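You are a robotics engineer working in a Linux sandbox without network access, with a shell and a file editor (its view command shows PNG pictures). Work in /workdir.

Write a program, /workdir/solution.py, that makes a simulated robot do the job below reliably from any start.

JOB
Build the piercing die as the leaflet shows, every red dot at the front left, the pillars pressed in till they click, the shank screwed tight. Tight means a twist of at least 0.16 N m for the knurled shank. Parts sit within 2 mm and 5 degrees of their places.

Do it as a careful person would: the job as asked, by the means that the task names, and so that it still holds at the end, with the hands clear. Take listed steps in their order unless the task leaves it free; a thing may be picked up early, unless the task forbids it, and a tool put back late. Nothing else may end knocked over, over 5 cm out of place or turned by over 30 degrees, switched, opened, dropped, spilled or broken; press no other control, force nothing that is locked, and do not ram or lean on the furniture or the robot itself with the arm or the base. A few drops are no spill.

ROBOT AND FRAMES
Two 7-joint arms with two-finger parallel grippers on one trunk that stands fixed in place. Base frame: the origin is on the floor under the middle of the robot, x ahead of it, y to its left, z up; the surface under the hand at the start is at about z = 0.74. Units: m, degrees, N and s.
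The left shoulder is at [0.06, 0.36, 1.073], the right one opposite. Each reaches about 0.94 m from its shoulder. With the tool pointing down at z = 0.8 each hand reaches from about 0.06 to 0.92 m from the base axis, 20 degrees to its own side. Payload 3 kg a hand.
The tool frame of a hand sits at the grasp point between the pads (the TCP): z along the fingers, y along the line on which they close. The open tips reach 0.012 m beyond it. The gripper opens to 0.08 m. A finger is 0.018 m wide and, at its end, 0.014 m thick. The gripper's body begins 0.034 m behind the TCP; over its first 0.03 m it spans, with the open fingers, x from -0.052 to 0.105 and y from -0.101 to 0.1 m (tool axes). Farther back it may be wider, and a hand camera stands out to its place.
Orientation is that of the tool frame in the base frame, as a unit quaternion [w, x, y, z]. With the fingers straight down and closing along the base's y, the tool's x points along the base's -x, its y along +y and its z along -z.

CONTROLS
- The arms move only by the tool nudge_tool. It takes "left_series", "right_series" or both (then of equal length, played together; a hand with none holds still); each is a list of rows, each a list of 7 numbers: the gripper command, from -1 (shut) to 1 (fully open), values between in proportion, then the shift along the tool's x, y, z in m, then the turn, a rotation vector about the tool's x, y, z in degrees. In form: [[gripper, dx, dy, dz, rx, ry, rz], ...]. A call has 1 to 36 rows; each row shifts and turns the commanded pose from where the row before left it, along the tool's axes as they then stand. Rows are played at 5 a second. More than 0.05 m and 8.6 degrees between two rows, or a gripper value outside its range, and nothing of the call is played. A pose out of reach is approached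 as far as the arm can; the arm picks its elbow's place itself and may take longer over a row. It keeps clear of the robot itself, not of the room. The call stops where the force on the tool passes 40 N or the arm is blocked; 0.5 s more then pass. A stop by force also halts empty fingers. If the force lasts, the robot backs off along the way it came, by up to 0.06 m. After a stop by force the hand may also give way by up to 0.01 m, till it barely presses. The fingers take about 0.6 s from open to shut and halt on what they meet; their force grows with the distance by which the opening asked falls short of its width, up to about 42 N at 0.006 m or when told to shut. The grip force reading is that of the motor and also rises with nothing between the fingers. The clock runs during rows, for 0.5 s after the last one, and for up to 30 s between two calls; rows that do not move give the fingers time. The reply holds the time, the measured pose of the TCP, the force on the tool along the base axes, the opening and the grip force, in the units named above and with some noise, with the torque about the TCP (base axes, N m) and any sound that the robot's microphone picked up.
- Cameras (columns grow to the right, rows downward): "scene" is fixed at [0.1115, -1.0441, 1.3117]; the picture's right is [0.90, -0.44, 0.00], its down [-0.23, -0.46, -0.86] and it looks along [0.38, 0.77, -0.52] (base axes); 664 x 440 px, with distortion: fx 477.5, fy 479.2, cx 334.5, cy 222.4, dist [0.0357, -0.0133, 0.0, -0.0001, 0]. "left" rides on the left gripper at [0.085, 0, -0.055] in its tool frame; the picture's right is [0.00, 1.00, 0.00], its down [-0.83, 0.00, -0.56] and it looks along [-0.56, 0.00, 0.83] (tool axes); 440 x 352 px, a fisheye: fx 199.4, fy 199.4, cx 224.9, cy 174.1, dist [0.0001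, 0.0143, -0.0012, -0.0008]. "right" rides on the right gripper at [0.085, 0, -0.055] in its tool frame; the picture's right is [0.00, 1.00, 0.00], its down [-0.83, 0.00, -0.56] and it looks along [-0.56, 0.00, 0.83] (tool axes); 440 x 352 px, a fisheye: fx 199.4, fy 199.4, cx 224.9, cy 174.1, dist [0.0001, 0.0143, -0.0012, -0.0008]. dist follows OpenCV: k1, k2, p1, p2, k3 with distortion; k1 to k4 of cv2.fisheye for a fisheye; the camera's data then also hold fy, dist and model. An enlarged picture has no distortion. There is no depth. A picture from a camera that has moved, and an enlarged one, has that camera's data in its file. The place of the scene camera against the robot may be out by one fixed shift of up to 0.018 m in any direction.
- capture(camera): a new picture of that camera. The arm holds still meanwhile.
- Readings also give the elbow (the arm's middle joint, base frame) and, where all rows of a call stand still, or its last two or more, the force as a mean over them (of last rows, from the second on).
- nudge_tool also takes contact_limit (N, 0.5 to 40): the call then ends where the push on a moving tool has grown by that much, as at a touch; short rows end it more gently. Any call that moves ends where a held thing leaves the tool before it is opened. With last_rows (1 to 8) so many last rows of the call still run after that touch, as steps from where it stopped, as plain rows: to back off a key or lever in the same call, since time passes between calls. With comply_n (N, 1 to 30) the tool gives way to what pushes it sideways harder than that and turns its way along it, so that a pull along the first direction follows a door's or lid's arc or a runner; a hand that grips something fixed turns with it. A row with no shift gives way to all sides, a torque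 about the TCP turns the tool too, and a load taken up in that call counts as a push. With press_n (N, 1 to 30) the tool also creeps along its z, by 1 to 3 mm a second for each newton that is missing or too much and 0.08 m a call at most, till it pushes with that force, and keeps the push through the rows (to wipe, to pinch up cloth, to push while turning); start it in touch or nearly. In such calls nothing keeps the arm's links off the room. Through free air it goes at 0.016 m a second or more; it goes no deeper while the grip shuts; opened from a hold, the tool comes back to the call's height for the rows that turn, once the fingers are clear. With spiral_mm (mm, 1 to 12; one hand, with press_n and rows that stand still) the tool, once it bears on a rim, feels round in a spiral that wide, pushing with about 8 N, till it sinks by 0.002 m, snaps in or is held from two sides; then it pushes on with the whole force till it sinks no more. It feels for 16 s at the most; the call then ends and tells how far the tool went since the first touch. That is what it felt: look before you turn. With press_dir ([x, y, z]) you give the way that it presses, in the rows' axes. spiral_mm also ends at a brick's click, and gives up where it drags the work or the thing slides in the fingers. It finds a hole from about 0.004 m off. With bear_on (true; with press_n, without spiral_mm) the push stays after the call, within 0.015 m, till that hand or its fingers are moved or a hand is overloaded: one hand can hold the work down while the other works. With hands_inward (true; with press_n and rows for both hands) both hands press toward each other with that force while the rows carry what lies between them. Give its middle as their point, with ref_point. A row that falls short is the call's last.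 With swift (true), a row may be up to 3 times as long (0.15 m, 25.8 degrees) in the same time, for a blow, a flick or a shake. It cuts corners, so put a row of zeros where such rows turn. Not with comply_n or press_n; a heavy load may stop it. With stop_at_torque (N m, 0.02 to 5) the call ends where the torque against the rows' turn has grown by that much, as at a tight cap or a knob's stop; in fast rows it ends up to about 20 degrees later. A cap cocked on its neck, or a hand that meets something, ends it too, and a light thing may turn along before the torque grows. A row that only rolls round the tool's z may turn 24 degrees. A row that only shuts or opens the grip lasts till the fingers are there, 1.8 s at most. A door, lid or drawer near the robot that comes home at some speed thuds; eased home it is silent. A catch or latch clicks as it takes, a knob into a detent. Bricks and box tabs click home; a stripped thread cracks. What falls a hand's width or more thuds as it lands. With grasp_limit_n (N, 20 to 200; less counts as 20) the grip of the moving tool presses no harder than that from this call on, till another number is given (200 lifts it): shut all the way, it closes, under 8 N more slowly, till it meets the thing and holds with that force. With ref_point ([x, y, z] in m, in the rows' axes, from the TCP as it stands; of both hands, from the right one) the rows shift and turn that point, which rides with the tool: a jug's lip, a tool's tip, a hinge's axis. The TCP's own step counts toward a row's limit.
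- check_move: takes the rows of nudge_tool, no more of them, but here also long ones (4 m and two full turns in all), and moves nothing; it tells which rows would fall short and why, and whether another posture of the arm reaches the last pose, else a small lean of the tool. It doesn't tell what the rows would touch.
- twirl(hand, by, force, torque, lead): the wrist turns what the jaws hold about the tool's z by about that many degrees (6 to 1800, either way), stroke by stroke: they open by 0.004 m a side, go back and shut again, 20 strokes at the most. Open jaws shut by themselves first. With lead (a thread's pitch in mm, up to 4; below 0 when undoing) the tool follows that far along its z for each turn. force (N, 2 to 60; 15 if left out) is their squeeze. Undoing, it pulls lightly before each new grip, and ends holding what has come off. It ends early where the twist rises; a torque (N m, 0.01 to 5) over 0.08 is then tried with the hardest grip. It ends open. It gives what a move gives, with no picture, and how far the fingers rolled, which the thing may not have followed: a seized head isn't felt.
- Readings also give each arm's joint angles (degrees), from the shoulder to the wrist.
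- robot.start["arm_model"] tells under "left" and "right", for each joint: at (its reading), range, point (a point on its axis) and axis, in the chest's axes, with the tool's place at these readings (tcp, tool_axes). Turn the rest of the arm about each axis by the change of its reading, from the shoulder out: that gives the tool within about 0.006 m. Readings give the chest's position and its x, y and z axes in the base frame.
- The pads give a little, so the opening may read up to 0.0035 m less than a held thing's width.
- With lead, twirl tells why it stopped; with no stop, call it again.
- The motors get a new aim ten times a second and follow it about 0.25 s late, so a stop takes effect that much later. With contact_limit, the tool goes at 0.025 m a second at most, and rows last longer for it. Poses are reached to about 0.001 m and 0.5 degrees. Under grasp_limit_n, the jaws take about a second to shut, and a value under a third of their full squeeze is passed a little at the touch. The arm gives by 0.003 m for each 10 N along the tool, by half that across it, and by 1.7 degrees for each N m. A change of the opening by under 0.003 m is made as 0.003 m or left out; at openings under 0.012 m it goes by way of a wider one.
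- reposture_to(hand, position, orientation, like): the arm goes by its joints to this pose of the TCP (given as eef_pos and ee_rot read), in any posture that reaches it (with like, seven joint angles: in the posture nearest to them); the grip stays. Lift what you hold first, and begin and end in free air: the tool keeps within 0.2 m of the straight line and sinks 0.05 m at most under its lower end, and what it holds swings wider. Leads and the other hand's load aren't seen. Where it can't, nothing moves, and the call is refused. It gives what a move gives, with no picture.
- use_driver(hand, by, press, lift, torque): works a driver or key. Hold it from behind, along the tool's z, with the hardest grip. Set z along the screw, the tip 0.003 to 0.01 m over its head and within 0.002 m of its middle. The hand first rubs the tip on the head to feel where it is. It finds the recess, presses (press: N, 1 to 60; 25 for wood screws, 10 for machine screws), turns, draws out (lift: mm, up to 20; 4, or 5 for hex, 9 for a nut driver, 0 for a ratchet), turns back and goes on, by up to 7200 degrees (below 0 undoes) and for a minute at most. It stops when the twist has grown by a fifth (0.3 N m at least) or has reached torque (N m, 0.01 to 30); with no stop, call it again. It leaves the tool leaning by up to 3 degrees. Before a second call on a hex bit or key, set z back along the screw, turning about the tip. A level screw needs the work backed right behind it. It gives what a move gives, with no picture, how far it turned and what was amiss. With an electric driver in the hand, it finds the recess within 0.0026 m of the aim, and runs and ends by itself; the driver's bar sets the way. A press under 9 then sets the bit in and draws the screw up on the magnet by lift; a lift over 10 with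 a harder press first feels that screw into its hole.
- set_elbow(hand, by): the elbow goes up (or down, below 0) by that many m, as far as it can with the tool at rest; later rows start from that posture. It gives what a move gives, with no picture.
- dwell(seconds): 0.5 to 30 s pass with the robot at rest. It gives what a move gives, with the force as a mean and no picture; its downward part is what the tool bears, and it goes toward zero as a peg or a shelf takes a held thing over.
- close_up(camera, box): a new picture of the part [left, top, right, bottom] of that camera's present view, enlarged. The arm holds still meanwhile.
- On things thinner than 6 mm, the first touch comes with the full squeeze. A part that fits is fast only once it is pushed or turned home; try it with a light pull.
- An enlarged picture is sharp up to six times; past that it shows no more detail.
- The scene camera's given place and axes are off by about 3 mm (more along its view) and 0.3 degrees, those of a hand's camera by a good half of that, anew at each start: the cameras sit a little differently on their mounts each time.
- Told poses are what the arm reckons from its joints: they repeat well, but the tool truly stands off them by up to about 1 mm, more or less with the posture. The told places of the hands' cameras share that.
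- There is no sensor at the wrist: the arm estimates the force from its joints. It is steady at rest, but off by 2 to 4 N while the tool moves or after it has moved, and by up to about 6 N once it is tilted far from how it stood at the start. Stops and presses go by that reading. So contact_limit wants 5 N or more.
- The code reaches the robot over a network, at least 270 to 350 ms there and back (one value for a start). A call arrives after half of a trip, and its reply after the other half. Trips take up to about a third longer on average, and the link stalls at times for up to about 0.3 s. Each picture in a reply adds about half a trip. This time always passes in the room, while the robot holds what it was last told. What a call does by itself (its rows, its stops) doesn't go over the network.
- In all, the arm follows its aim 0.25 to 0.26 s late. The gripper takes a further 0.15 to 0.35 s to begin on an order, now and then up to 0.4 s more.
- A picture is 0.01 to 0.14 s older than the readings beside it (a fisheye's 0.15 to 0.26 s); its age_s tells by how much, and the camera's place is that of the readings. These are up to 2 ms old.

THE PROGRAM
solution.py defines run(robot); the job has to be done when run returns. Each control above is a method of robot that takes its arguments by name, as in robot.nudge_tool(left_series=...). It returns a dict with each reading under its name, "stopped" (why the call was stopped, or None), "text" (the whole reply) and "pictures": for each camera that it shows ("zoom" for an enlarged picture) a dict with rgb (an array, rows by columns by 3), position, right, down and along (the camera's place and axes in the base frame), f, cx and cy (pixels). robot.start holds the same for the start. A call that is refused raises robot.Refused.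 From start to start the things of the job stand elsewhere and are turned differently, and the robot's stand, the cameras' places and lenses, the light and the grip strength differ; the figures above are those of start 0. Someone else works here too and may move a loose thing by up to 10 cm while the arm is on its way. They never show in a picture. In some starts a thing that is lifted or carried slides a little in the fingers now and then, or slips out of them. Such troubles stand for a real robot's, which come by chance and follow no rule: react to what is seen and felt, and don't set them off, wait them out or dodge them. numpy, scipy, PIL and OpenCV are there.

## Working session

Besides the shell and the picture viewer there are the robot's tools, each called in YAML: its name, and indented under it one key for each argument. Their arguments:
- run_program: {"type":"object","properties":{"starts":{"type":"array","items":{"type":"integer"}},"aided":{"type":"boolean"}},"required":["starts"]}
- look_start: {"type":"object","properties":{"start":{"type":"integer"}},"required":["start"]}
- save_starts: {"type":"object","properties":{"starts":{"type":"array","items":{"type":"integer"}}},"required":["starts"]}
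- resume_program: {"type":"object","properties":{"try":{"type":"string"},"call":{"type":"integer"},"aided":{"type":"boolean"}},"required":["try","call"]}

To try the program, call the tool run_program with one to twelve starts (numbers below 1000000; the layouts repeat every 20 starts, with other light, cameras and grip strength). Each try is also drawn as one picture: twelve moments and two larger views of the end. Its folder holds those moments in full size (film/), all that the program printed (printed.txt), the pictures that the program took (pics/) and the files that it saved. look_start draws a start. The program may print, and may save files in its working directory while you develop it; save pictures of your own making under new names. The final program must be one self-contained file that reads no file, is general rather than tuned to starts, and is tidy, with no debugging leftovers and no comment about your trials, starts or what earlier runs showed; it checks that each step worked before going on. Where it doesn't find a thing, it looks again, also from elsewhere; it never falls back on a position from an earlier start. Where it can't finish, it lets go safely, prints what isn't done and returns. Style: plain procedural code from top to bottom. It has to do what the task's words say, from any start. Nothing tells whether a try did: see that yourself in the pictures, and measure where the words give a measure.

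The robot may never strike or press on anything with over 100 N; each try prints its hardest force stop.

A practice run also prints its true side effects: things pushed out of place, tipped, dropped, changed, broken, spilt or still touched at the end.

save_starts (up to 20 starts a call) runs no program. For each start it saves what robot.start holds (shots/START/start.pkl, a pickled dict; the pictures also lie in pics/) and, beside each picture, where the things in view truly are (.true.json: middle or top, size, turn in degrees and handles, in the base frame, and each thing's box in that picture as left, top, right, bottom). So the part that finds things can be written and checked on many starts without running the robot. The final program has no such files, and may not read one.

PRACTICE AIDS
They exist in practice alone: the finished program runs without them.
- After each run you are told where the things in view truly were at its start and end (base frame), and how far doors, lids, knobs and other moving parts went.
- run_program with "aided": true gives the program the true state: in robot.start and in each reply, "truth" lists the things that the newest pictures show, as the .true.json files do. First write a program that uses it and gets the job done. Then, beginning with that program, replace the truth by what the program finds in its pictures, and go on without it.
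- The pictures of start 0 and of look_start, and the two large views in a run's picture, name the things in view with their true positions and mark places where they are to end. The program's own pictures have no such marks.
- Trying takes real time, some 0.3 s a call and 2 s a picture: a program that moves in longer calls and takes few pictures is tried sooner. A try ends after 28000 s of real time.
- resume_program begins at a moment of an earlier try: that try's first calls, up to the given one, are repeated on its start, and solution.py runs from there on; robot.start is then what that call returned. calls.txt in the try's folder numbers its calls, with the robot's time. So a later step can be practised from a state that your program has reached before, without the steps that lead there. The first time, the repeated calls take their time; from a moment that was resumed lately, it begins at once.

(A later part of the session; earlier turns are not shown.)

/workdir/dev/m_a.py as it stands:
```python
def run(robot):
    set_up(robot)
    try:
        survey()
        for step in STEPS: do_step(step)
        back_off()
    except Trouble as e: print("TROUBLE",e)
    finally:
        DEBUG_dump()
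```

View /tmp/a.png

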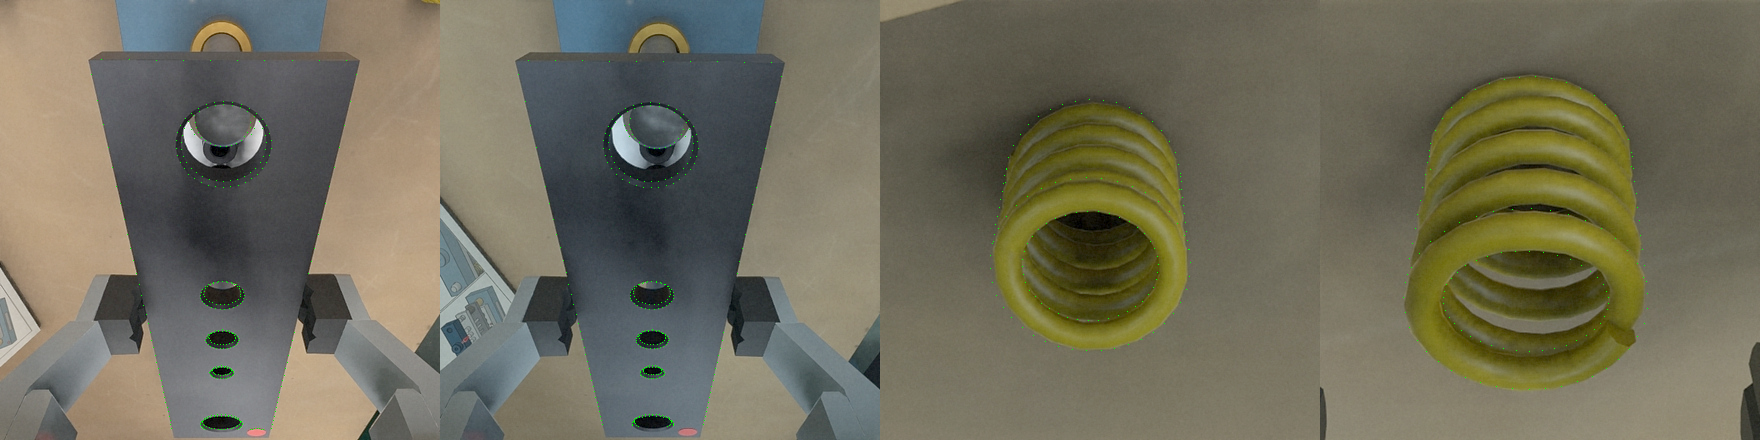

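```bash
cd /workdir/dev; cat build.sh; wc -l s*.py dbg.py m_a.py; cat s1*.py s2*.py
```

```text
#!/bin/bash
# usage: build.sh [main-file]  -> dev/prog.py (importable) and /workdir/solution.py when a main is given
cd /workdir/dev
cat $(ls s[0-9]*.py | grep -v '^s9' | sort) dbg.py > prog.py
if [ -n "$1" ]; then cat prog.py "$@" > /workdir/solution.py; fi
   80 s1.py
  160 s2.py
  167 s3.py
   59 s3b.py
  152 s4.py
  232 s5.py
   97 s6.py
   97 s7.py
   98 s8.py
  238 s8b.py
  107 s8c.py
   17 show.py
   37 dbg.py
    9 m_a.py
 1550 total
"""Build the piercing die: find the parts with the hand cameras, then fit them in the leaflet's order.

Lengths are in metres unless marked MM. A pose is a 4 x 4 matrix. A thing's own frame lies in the middle
of its underside with z up; a plate's x runs along it and its red dot is at -x, -y.
"""
import cv2
import numpy as np
from numpy.linalg import inv, norm
from scipy.spatial.transform import Rotation

MM = 0.001
TABLE = 0.74
UP = np.array([0.0, 0.0, 1.0])
SIDE = {"left": 1, "right": -1}

ROBOT = None
READ = {}      # the newest readings
ARM = {}       # for each hand: commanded pose, finger command, camera mount, held thing
THINGS = []    # everything that is known to stand on the bench
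LOST = []      # things that are no longer where they were last seen


class Trouble(Exception):
    """A step did not work out."""


# ---------------------------------------------------------------- poses

def shift(x=0.0, y=0.0, z=0.0):
    pose = np.eye(4)
    pose[:3, 3] = x, y, z
    return pose


def turn(axis, degrees):
    c, s = np.cos(np.radians(degrees)), np.sin(np.radians(degrees))
    i, j = {"x": (1, 2), "y": (2, 0), "z": (0, 1)}[axis]
    pose = np.eye(4)
    pose[i, i], pose[i, j], pose[j, i], pose[j, j] = c, -s, s, c
    return pose


def twist(step):
    """The pose made of a shift step[:3] and a rotation vector step[3:] in radians."""
    pose = shift(*step[:3])
    pose[:3, :3] = cv2.Rodrigues(np.array(step[3:], float))[0]
    return pose


def apply(pose, points):
    return np.asarray(points) @ pose[:3, :3].T + pose[:3, 3]


def rotation_between(a, b):
    """The rotation vector from pose a to pose b in the axes of a, in degrees."""
    return np.degrees(Rotation.from_matrix(a[:3, :3].T @ b[:3, :3]).as_rotvec())


def wrap(degrees):
    return (degrees + 180) % 360 - 180


def yaw_of(pose):
    """How far a pose is turned about the vertical, judged by its y axis."""
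    return float(np.degrees(np.arctan2(-pose[0, 1], pose[1, 1])))


def tilt_of(pose):
    return float(np.degrees(np.arccos(np.clip(pose[2, 2], -1, 1))))


def tool_pose(position, yaw=0.0, pitch=0.0):
    """Fingers down and turned by yaw; a positive pitch raises the camera's side."""
    return shift(*position) @ turn("z", yaw) @ turn("y", 180 + pitch)


def lifted(pose, height):
    return shift(z=height) @ pose


# ---------------------------------------------------------------- shapes (given in mm)
# An edge point is a row of place and direction. A solid is a row of x, y, bottom, top, half length and
# half width; a half width of 0 makes it a cylinder.

def ring(radius, z, x=0.0, y=0.0):
    angle = np.linspace(0, 2 * np.pi, int(16 + 2 * radius), endpoint=False)
    c, s = np.cos(angle), np.sin(angle)
    return np.c_[(x + radius * c) * MM, (y + radius * s) * MM, np.full(len(c), z * MM), -s, c, 0 * c]


def line(a, b, spacing=5.0):
    a, b = np.array(a, float), np.array(b, float)
    count = max(int(norm(b - a) / spacing), 2)
    share = (np.arange(count)[:, None] + 0.5) / count
    return np.c_[(a + share * (b - a)) * MM, np.tile((b - a) / norm(b - a), (count, 1))]


def outline(length, width, z, x=0.0):
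    corners = [(x + i * length / 2, j * width / 2, z) for i, j in ((-1, -1), (1, -1), (1, 1), (-1, 1))]
    return np.vstack([line(corners[i - 1], corners[i]) for i in range(4)])


def turned_part(colour, steps, face, bore=0.0, girdles=()):
    """A round part, from its steps (radius, bottom, top), its top face's radius, its bore's and more rings on it."""
    radius, _, height = steps[-1]
    edges = [ring(face, height)] + ([ring(bore, height)] if bore else []) + [ring(*girdle) for girdle in girdles]
    return {"round": True, "colour": colour, "height": height * MM, "width": 2 * radius * MM,
            "radius": radius * MM, "edges": np.vstack(edges), "face": ring((face + bore) / 2, height)[:, :3],
            "solids": np.array([[0, 0, low, high, r, 0] for r, low, high in steps]) * MM}


def plate_part(colour, length, width, height, holes, dot):
    """A plate, with its holes (x, y, radius at the top) and its red dot (x, y, radius)."""
    edges = [outline(length, width, height)] + [ring(r, height, x, y) for x, y, r in holes + [dot]]
    edges += [ring(r - 1, height - 1, x, y) for x, y, r in holes]
    return {"round": False, "colour": colour, "height": height * MM, "width": width * MM,
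            "radius": length / 2 * MM, "edges": np.vstack(edges), "dot": np.array([*dot[:2], height]) * MM,
            "face": outline(length - 12, width - 12, height)[:, :3], "holes": holes + [dot], "bores": holes,
            "solids": np.array([[0, 0, 0, height, length / 2, width / 2]]) * MM}


def row_of_holes(*radii):
    return [(x, 0, radius) for x, radius in zip(ROW, radii)]


SIZES = ("small", "medium", "large")
ROW = (-24, 0, 25)
DOWEL_HOLES = [(-44, -15, 7.3), (46, 11, 7.3)]
PILLAR_HOLES = [(-76, 0, 10.3), (76, 0, 10.3)]

SHAPES = {
    "lower shoe": plate_part("blue", 220, 110, 24, DOWEL_HOLES + PILLAR_HOLES, (-96, -42, 6)),
    "die block": plate_part("steel", 112, 54, 16, DOWEL_HOLES + row_of_holes(8.3, 9.8, 11.3), (-26, -20, 4.8)),
    "stripper plate": plate_part("black", 188, 50, 8, PILLAR_HOLES + row_of_holes(4.8, 5.8, 6.8), (-86, -18, 4.8)),
    "punch plate": plate_part("steel", 188, 50, 10, PILLAR_HOLES + row_of_holes(6.3, 7.3, 8.3), (-86, -18, 4.8)),
    "upper shoe": plate_part("blue", 192, 54, 25, PILLAR_HOLES, (-88, -20, 4.8)),
    "dowel": turned_part("steel", [(6, 0, 28)], 5, 0, [(6, 26.4), (5, 0)]),
    "pillar": turned_part("steel", [(9, 0, 130)], 7, 0, [(9, z) for z in (126.8, 110.8, 109.8, 104.7, 103.7, 1)]),
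    "collar": turned_part("brass", [(15, 0, 30)], 14.3, 10.3, [(15, 0.5), (10.3, 0)]),
    "spring": turned_part("yellow", [(15, 0, 32)], 15, 10),
    "shank": turned_part("black", [(5, 0, 12), (15.2, 12, 52)], 13),
    "rack": {"round": False, "height": 6 * MM, "radius": 122 * MM, "edges": outline(200, 44, 30),
             "holes": [(x, 0, 14) for x in (-111, 111)],
             "solids": np.array([[0, 0, 0, 30, 100, 22], [0, 0, 0, 6, 122, 12]]) * MM},
    "leaflet": {"round": False, "height": 315 * MM, "radius": 275 * MM,
                "solids": np.array([[85, 0, -20, 315, 85, 215]]) * MM},
}
for step, size in enumerate(SIZES):
    SHAPES[size + " button"] = turned_part("black", [(7 + 1.5 * step, 0, 26)], 6.2 + 1.5 * step, 3.9 + step,
                                           [(7 + 1.5 * step, 0.6), (3.9 + step, 0)])
    SHAPES[size + " punch"] = turned_part("steel", [(3 + step, 0, 20), (5 + step, 20, 46), (8 + step, 46, 56)],
                                          7.2 + step, 0, [(3 + step, 0.4), (8 + step, 46.4), (8 + step, 54.7)])
SHAPES["spring"]["coils"] = np.vstack([ring(12.6, 2.4), ring(12.6, 29.6)])
SHAPES["upper shoe"]["edges"] = np.vstack([SHAPES["upper shoe"]["edges"], ring(19, 33), ring(6, 33)])
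SHAPES["upper shoe"]["solids"] = np.vstack([SHAPES["upper shoe"]["solids"], np.array([0, 0, 25, 33, 19, 0]) * MM])
SHAPES["upper shoe"]["holes"] += [(0, 0, 22)]

TWICE = ("dowel", "pillar", "collar", "spring", "rack")
IN_RACK = {"dowel": 49 * MM, "pillar": 136 * MM, "shank": 70 * MM}    # how high their tops stand at first


def hand_solids(gap):
    """The gripper as boxes in its tool frame."""
    half = gap / 2 / MM
    boxes = [[0, side * (half + 7), -8, 12, 10, 7] for side in (-1, 1)]
    boxes += [[0, side * (half + 9.5), -16, -8, 11, 9.5] for side in (-1, 1)]
    boxes += [[0, side * (half + 13), -36, -16, 11, 13] for side in (-1, 1)]
    boxes += [[0, 0, -60, -34, 23, 101], [0, 0, -105, -60, 32, 103], [-41, 0, -100, -54, 11, 18],
              [88, 0, -85, -48, 18, 14], [57, 0, -110, -72, 28, 6], [0, 0, -215, -105, 46, 0]]
    return np.array(boxes) * MM


def new_thing(kind, pose, state="loose"):
    return {"kind": kind, "pose": pose, "state": state, **SHAPES[kind]}


def standing(x, y, yaw=0.0, z=TABLE):
    return shift(x, y, z) @ turn("z", yaw)


def lying(kind, x, y, yaw, z=TABLE):
    """The pose of a round part that lies on its side with its middle over x, y and its top toward yaw."""
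    solids, middle = SHAPES[kind]["solids"], SHAPES[kind]["height"] / 2
    _, _, shoulder, _, radius, _ = solids[-1]
    slope = (radius - solids[0, 4]) / shoulder if shoulder > middle else 0.0
    return (standing(x, y, yaw, z + radius - slope * (shoulder - middle))
            @ turn("y", 90 - np.degrees(slope)) @ shift(z=-middle))


def is_lying(thing):
    return thing["round"] and tilt_of(thing["pose"]) > 45


def middle_of(thing):
    return apply(thing["pose"], [0, 0, thing["height"] / 2])


def corners_of(thing):
    """The corners of the boxes round a thing's solids."""
    corners = [(x + i * a, y + j * (b or a), z) for x, y, low, high, a, b in thing["solids"]
               for i in (-1, 1) for j in (-1, 1) for z in (low, high)]
    return apply(thing["pose"], corners)


def top_of(thing):
    return apply(thing["pose"], [0, 0, thing["height"]])


def distance_to(solids, points):
    """How far each point, given in the solids' frame, is outside of them."""
    nearest = np.full(len(points), 9.0)
    for x, y, low, high, a, b in solids:
        dx, dy = np.abs(points[:, 0] - x), np.abs(points[:, 1] - y)
        gaps = [dx - a, dy - b] if b else [np.hypot(dx, dy) - a]
        gaps = np.array(gaps + [np.maximum(low - points[:, 2], points[:, 2] - high)])
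        nearest = np.minimum(nearest, norm(np.maximum(gaps, 0), axis=0) + np.minimum(gaps.max(0), 0))
    return nearest


def blocked(solids, eye, points, grow, trim):
    """Which points the solids, made wider and shorter by so much, hide from the eye; all in their frame."""
    rays = points - eye
    rays[np.abs(rays) < 1e-9] = 1e-9
    hidden = np.zeros(len(points), bool)
    for x, y, low, high, a, b in solids:
        spans = [(np.array([[low + trim], [high - trim]]) - eye[2]) / rays[:, 2]]
        if b:
            spans += [(middle + np.array([[-1], [1]]) * (half + grow) - eye[i]) / rays[:, i]
                      for i, middle, half in ((0, x, a), (1, y, b))]
        else:
            away = eye[:2] - [x, y]
            square = (rays[:, :2] ** 2).sum(1)
            closest = -rays[:, :2] @ away / square
            room = closest ** 2 - (away @ away - (a + grow) ** 2) / square
            spans.append(closest + np.array([[-1], [1]]) * np.sqrt(np.maximum(room, 0)))
        spans = np.array(spans)
        hidden |= np.maximum(spans.min(1).max(0), 0) < np.minimum(spans.max(1).min(0), 1) - 1e-6
    return hidden
```

```bash
cd /workdir/dev; cat s3.py s3b.py s4.py 2>/dev/null || ls
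```

```text
# ---------------------------------------------------------------- the arms

def note(reply):
    READ.update({key: value for key, value in reply.items() if key != "pictures"})
    return reply


def measured(hand):
    w, x, y, z = READ[hand + "_ee_rot"]
    pose = shift(*READ[hand + "_eef_pos"])
    pose[:3, :3] = Rotation.from_quat([x, y, z, w]).as_matrix()
    return pose


def joints_of(hand):
    return np.array(READ[hand + "_joint angles"], float)


def set_up(robot):
    global ROBOT
    ROBOT = robot
    note(robot.start)
    THINGS.clear()
    LOST.clear()
    for hand in SIDE:
        model = robot.start["arm_model"][hand]
        chest = shift(*READ["chest position"])
        chest[:3, :3] = np.array(READ["chest axes"]).T
        tool = shift(*model["tcp"])
        tool[:3, :3] = Rotation.from_matrix(np.array(model["tool_axes"]).T).as_matrix()
        axes = np.array(model["axis"]) @ chest[:3, :3].T
        lens = robot.start["pictures"][hand]
        ARM[hand] = {"aim": measured(hand), "gap": READ[hand + "_width"], "held": None, "heard": "",
                     "mount": np.eye(4), "lens": lens,
                     "camera": inv(measured(hand)) @ camera_pose(lens),
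                     "at": np.array(model["at"]), "range": np.array(model["range"]), "tool": chest @ tool,
                     "points": apply(chest, model["point"]),
                     "axes": axes / norm(axes, axis=1, keepdims=True)}


def between(a, b, share):
    pose = a @ twist(np.r_[0, 0, 0, np.radians(rotation_between(a, b)) * share])
    pose[:3, 3] = a[:3, 3] + share * (b[:3, 3] - a[:3, 3])
    return pose


def rows_along(start, poses, gap, step=0.04, spin=8.0):
    """The rows that lead from start through the poses."""
    rows = []
    for goal in poses:
        count = int(np.ceil(max(norm(goal[:3, 3] - start[:3, 3]) / step,
                                norm(rotation_between(start, goal)) / spin, 1)))
        before = start
        for i in range(count):
            pose = between(start, goal, (i + 1) / count)
            rows.append([float(np.clip(gap / 0.04 - 1, -1, 1))] + apply(inv(before), pose[:3, 3]).tolist()
                        + rotation_between(before, pose).tolist())
            before = pose
        start = goal
    return rows


def take_in(hand, reply):
    """Bring what is known of the hand and its load up to date after a call. Returns why it was stopped, or None."""
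    arm = ARM[hand]
    note(reply)
    arm["heard"] += str(reply.get("heard", "")) + " "
    if reply["stopped"] and "row's line" not in reply["stopped"]:
        arm["aim"] = measured(hand)
    arm["aim"] = shift(*(measured(hand) - arm["aim"])[:3, 3]) @ arm["aim"]
    thing = arm["held"]
    if thing:
        thing["pose"] = measured(hand) @ arm["grip"]
        if "left the tool" in (reply["stopped"] or "") or READ[hand + "_width"] < arm["width"] - 4 * MM:
            arm["held"] = None
            lose(thing)
            raise Trouble(f"the {thing['kind']} slipped out of the {hand} hand")
    return reply["stopped"]


def move(hand, *poses, step=0.04, rest=0, **options):
    """Lead the tool through the poses. Returns why it was stopped, or None."""
    arm = ARM[hand]
    rows = rows_along(arm["aim"], poses, arm["gap"], step)
    rows += [rows[0][:1] + [0.0] * 6] * rest
    for first in range(0, len(rows), 36):
        reply = ROBOT.nudge_tool(**{hand + "_series": rows[first:first + 36]}, **options)
        DEBUG_reply(hand, reply, poses[-1], options)  # DEBUG
        for row in rows[first:first + 36]:
            arm["aim"] = arm["aim"] @ twist(np.r_[row[1:4], np.radians(row[4:])])
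        if take_in(hand, reply):
            return reply["stopped"]
    if "press_n" in options or norm(measured(hand)[:3, 3] - poses[-1][:3, 3]) > 8 * MM:
        arm["aim"] = measured(hand)
        return None if "press_n" in options else "it fell short"
    return None


def truly(hand, pose):
    """What to aim at so that the tool, which lags behind its aim a little, comes to this pose."""
    return pose @ inv(measured(hand)) @ ARM[hand]["aim"]


def set_gap(hand, gap, **options):
    ARM[hand]["gap"] = min(gap, 0.08)
    return move(hand, ARM[hand]["aim"], rest=2, **options)


# ---------------------------------------------------------------- the cameras

def camera_pose(picture):
    pose = shift(*picture["position"])
    pose[:3, :3] = Rotation.from_matrix(np.c_[picture["right"], picture["down"], picture["along"]]).as_matrix()
    return pose


def fisheye_pixels(lens, slopes):
    """Where directions, given as right and down over along, show in the plain picture."""
    radius = norm(slopes, axis=1, keepdims=True) + 1e-9
    angle = np.arctan(radius)
    angle = angle * (1 + sum(k * angle ** (2 * i + 2) for i, k in enumerate(lens["dist"])))
    return slopes / radius * angle * lens["f"] + [lens["cx"], lens["cy"]]


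def box_for(lens, middle, half):
    """The box whose enlargement shows a square of directions."""
    height, width = lens["rgb"].shape[:2]
    centre = fisheye_pixels(lens, middle[None])[0]
    low = fisheye_pixels(lens, middle - np.diag([half, half])).diagonal().copy()
    high = fisheye_pixels(lens, middle + np.diag([half, half])).diagonal().copy()
    for _ in range(8):
        corners = np.array([[x, y] for x in (low[0], high[0]) for y in (low[1], high[1])])
        angles = (corners - [lens["cx"], lens["cy"]]) / lens["f"]
        radius = norm(angles, axis=1, keepdims=True) + 1e-9
        slopes = angles / radius * np.tan(np.minimum(radius, 1.25))
        low = centre + (low - centre) * np.clip(half / np.maximum(middle - slopes.min(0), 1e-3), 0.7, 1.3) ** 0.7
        high = centre + (high - centre) * np.clip(half / np.maximum(slopes.max(0) - middle, 1e-3), 0.7, 1.3) ** 0.7
    low = np.clip(low, 0, [width - 12, height - 12])
    high = np.clip(high, low + 12, [width, height])
    return [round(float(v), 1) for v in (*low, *high)]


def photo(hand, points):
    """An enlarged picture from the hand's camera that just shows these points."""
    arm = ARM[hand]
    seen = apply(inv(measured(hand) @ arm["camera"]), points)
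    slopes = np.clip(seen[:, :2] / np.maximum(seen[:, 2:], 0.02), [-1.5, -1.25], [1.5, 0.9])
    half = max(np.ptp(slopes, axis=0).max() / 2, 0.15)
    box = box_for(arm["lens"], (slopes.min(0) + slopes.max(0)) / 2, half)
    zoom = ROBOT.close_up(camera=hand, box=box)["pictures"]["zoom"]
    told = camera_pose(zoom)
    picture = {"rgb": np.asarray(zoom["rgb"]), "f": zoom["f"], "centre": np.array([zoom["cx"], zoom["cy"]]) - 0.5,
               "told": told, "pose": told @ arm["mount"], "tool": told @ inv(arm["camera"]),
               "hand": hand, "width": READ[hand + "_width"]}
    DEBUG_keep(picture)  # DEBUG
    return picture


def project(picture, points):
    seen = apply(inv(picture["pose"]), points)
    return picture["f"] * seen[..., :2] / np.maximum(seen[..., 2:], 1e-3) + picture["centre"]


def around(middle, reach):
    return np.asarray(middle) + reach * np.array([[1, 0, 0], [-1, 0, 0], [0, 1, 0], [0, -1, 0]])


# ---------------------------------------------------------------- reach

def forward(hand, joints):
    """The tool's pose, and a point on each joint's axis with that axis, for these joint angles."""
    arm = ARM[hand]
    rotation, offset = np.eye(3), np.zeros(3)
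    points, axes = [], []
    for point, axis, angle in zip(arm["points"], arm["axes"], np.radians(joints - arm["at"])):
        points.append(rotation @ point + offset)
        axes.append(rotation @ axis)
        rotation = rotation @ cv2.Rodrigues(axis * angle)[0]
        offset = points[-1] - rotation @ point
    pose = shift(*offset)
    pose[:3, :3] = rotation
    return pose @ arm["tool"], np.array(points), np.array(axes)


def heading(hand, pose):
    away = pose[:3, 3] - ARM[hand]["points"][0]
    return float(np.degrees(np.arctan2(away[1], away[0])))


def unwound_yaw(hand, pose):
    """The pose's yaw, on that full turn which the wrist can take."""
    middle = heading(hand, pose) - 45 * SIDE[hand]
    return middle + wrap(yaw_of(pose) - middle)


def posture(hand, pose):
    """Elbow-up joint angles that reach the pose, or None."""
    arm = ARM[hand]
    swing = -SIDE[hand] * heading(hand, pose)
    rest = np.array([swing, 15, 0, 110, 0, 55, swing + SIDE[hand] * unwound_yaw(hand, pose)])
    joints = rest.copy()
    for i in range(30):
        tool, points, axes = forward(hand, joints)
        miss = np.r_[pose[:3, 3] - tool[:3, 3], 0.3 * cv2.Rodrigues(pose[:3, :3] @ tool[:3, :3].T)[0].ravel()]
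        if i > 3 and norm(miss) < 0.5 * MM:
            return joints
        jacobian = np.r_[np.cross(axes, tool[:3, 3] - points).T, 0.3 * axes.T]
        solver = jacobian.T @ inv(jacobian @ jacobian.T + 1e-4 * np.eye(6))
        pull = np.radians(rest - joints) * [0, 0, 0.3, 0, 0, 0, 0] * (i < 4)
        step = np.degrees(solver @ (miss - jacobian @ pull) + pull)
        joints = np.clip(joints + step / max(1, np.abs(step).max() / 25), *arm["range"].T)
    return None


def strain(hand, pose):
    """0 for a pose in easy reach, up to 1 near a limit of the arm, more for one that it should not take."""
    wrist = pose[:3, 3] - 0.207 * pose[:3, 2] - ARM[hand]["points"][0]
    along = wrist @ pose[:3, 2]
    stretch = np.hypot(along, norm(wrist - along * pose[:3, 2]) - 0.088)
    joints = posture(hand, pose) if stretch < 0.713 else None
    if joints is None:
        return 9.0
    room = np.minimum(joints - ARM[hand]["range"][:, 0], ARM[hand]["range"][:, 1] - joints)
    return float(max(0, (stretch - 0.66) / 0.053, (25 - room.min()) / 20))


# ---------------------------------------------------------------- fitting shapes to pictures

def through_bores(thing, eye, points):
    """Which points the eye sees through a hole in the plate; all in the plate's frame."""
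    clear = np.zeros(len(points), bool)
    rays = (points - eye) / np.minimum(points[:, 2:] - eye[2], -1e-6)
    ends = [eye + rays * (np.maximum(z, points[:, 2:]) - eye[2]) for z in (0, thing["height"])]
    for x, y, radius in thing.get("bores", []):
        clear |= np.all([norm(end[:, :2] / MM - [x, y], axis=1) < radius - 1.6 for end in ends], axis=0)
    return clear


def in_sight(picture, points, own=None):
    """Which points lie in the picture with nothing known before them."""
    pixels = project(picture, points)
    seen = (pixels > 3).all(1) & (pixels < np.array(picture["rgb"].shape[1::-1]) - 4).all(1)
    if not seen.any():
        return seen
    eye, middle = picture["pose"][:3, 3], points[seen].mean(0)
    ray, spread = middle - eye, norm(points[seen] - middle, axis=1).max()
    hand = {"pose": picture["tool"], "solids": hand_solids(picture["width"])[:8]}
    screens = [(hand, 0 if own and own["state"] == "held" else MM, 0)]
    for thing in THINGS:
        away = thing["pose"][:3, 3] - eye
        aside = norm(away - ray * np.clip(away @ ray / (ray @ ray), 0, 1))
        if thing is not own and aside < spread + thing["radius"] + thing["height"]:
            screens.append((thing, 0.5 * MM, 0.3 * MM))
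    if own is not None:
        screens.append((own, -0.7 * MM, 5 * MM if "coils" in own else 1.2 * MM))
    for thing, grow, trim in screens:
        if seen.any():
            back = inv(thing["pose"])
            own_eye, own_points = apply(back, eye), apply(back, points[seen])
            hidden = blocked(thing["solids"], own_eye, own_points, grow, trim)
            if "bores" in thing and thing["state"] == "held" and thing is not own:
                hidden &= ~through_bores(thing, own_eye, own_points)
            seen[seen] = ~hidden
    return seen


def showing(pictures, point, reach):
    """The pictures that may show something within this reach of the point."""
    chosen = []
    for picture in pictures:
        depth = apply(inv(picture["pose"]), point)[2]
        half = np.array(picture["rgb"].shape[1::-1]) / 2
        if depth > 0.01 and (np.abs(project(picture, point) - half) < half + reach * picture["f"] / depth).all():
            chosen.append(picture)
    return chosen


def edges_in(picture, thing):
    """The thing's edge points that the picture should show, in the thing's frame."""
    edges = [thing["edges"]]
    if thing["round"]:
        eye = apply(inv(thing["pose"]), picture["pose"][:3, 3])
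        if "coils" in thing:
            aside = np.cross(thing["coils"][:, 3:], thing["coils"][:, :3] - eye)
            aside = np.c_[2.4 * MM * aside / norm(aside, axis=1, keepdims=True), 0 * aside]
            edges = [thing["coils"] + aside, thing["coils"] - aside]
        for _, _, low, high, radius, _ in thing["solids"] / MM:
            if np.hypot(*eye[:2]) > 1.3 * radius * MM:
                for side in (-1, 1):
                    angle = np.arctan2(eye[1], eye[0]) + side * np.arccos(radius * MM / np.hypot(*eye[:2]))
                    x, y = radius * np.cos(angle), radius * np.sin(angle)
                    edges.append(line((x, y, low + 2), (x, y, high - 3), 2.5))
    edges = np.vstack(edges)
    return edges[in_sight(picture, apply(thing["pose"], edges[:, :3]), thing)]


def smooth(picture):
    if "smooth" not in picture:
        picture["smooth"] = cv2.GaussianBlur(16 * np.sqrt(picture["rgb"].astype(np.float32) + 8), (0, 0), 0.7)
    return picture["smooth"]


def pixels_and_normals(picture, pose, edges):
    pixels = project(picture, apply(pose, edges[:, :3]))
    along = project(picture, apply(pose, edges[:, :3] + 0.1 * MM * edges[:, 3:])) - pixels
    along /= norm(along, axis=1, keepdims=True) + 1e-12
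    return pixels, along[:, ::-1] * [1, -1]


def nearest_edges(picture, pixels, normals, blur):
    """For each pixel, how far along its normal the likeliest edge lies, and how much that counts."""
    steps = np.arange(-int(3 * blur) - 2.5, int(3 * blur) + 2.6, 0.5)
    profile = 0
    for aside in (-1.5, 0, 1.5):
        places = (pixels + aside * normals[:, ::-1] * [-1, 1])[:, None] + steps[:, None] * normals[:, None]
        profile = profile + cv2.remap(smooth(picture), places.astype(np.float32), None, cv2.INTER_CUBIC,
                                      borderMode=cv2.BORDER_REPLICATE) / 3
    slope = norm(profile[:, 2:] - profile[:, :-2], axis=2)
    before, peak, after = slope[:, :-2], slope[:, 1:-1], slope[:, 2:]
    offsets = steps[2:-2] + 0.25 * (before - after) / np.minimum(before - 2 * peak + after, -1e-6)
    strength = np.where((peak >= before) & (peak > after) & (peak > 2), peak / (peak + 8), 0)
    weights = strength * np.exp(-0.5 * np.minimum(np.abs(offsets) / blur, 9) ** 2)
    best = weights.argmax(1)[:, None]
    return np.take_along_axis(offsets, best, 1)[:, 0], np.take_along_axis(weights, best, 1)[:, 0]


def leverage(frame, points, forces):
    """How the misfits change with a small shift and turn of the frame that carries the points."""
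    forces = forces @ frame[:3, :3]
    return np.c_[forces, np.cross(apply(inv(frame), points), forces)]


def fit(things, pictures, play, pivot=None, reach=1.0 * MM, mount_play=None):
    """Move the things as one till their edges lie on those in the pictures. Returns how well they do, 0 to 1.

    play tells how far they may shift (mm) and turn (degrees) along the axes of the pivot. With mount_play
    the camera's seat on the hand is fitted too.
    """
    pairs = [(picture, thing) for thing in things
             for picture in showing(pictures, top_of(thing), thing["radius"] + thing["height"] / 2)]
    pivot = things[0]["pose"] if pivot is None else pivot
    units = np.tile(np.r_[[MM] * 3, [np.radians(1)] * 3], 2)
    play = np.r_[play, np.zeros(6) if mount_play is None else mount_play] * units
    moved, score = np.zeros(12), 0.0
    for count, share in enumerate((1, 0.7, 0.5, 0.35, 0.25, 0.15, 0.1, 0, 0, 0)):
        if count in (0, 4):
            shown = [edges_in(picture, thing) for picture, thing in pairs]
        matrix, target, counted = np.eye(12), -moved, []
        for (picture, thing), edges in zip(pairs, shown):
            if len(edges) < 6:
                continue
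            points = apply(thing["pose"], edges[:, :3])
            seen = apply(inv(picture["pose"]), points)
            scale = picture["f"] / seen[:, 2].mean()
            pixels, normals = pixels_and_normals(picture, thing["pose"], edges)
            offsets, weights = nearest_edges(picture, pixels, normals, max(max(share * reach, 0.15 * MM) * scale, 0.9))
            forces = np.c_[normals, -(normals * seen[:, :2]).sum(1) / seen[:, 2]] * picture["f"] / seen[:, 2:]
            forces = forces @ picture["pose"][:3, :3].T
            rates = np.c_[leverage(pivot, points, forces), -leverage(picture["pose"], points, forces)] * play
            trust = weights / (1 + (0.3 * MM * scale) ** 2)
            matrix += rates.T @ (rates * trust[:, None])
            target += rates.T @ (trust * offsets)
            counted.append(weights)
        if not counted:
            return 0.0
        step = np.linalg.solve(matrix, target)
        moved += step
        change = pivot @ twist((step * play)[:6]) @ inv(pivot)
        pivot = change @ pivot
        for thing in things:
            thing["pose"] = change @ thing["pose"]
        if mount_play is not None:
            for picture in pictures:
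                picture["pose"] = picture["pose"] @ twist((step * play)[6:])
        score = float(np.concatenate(counted).mean())
    return score
```

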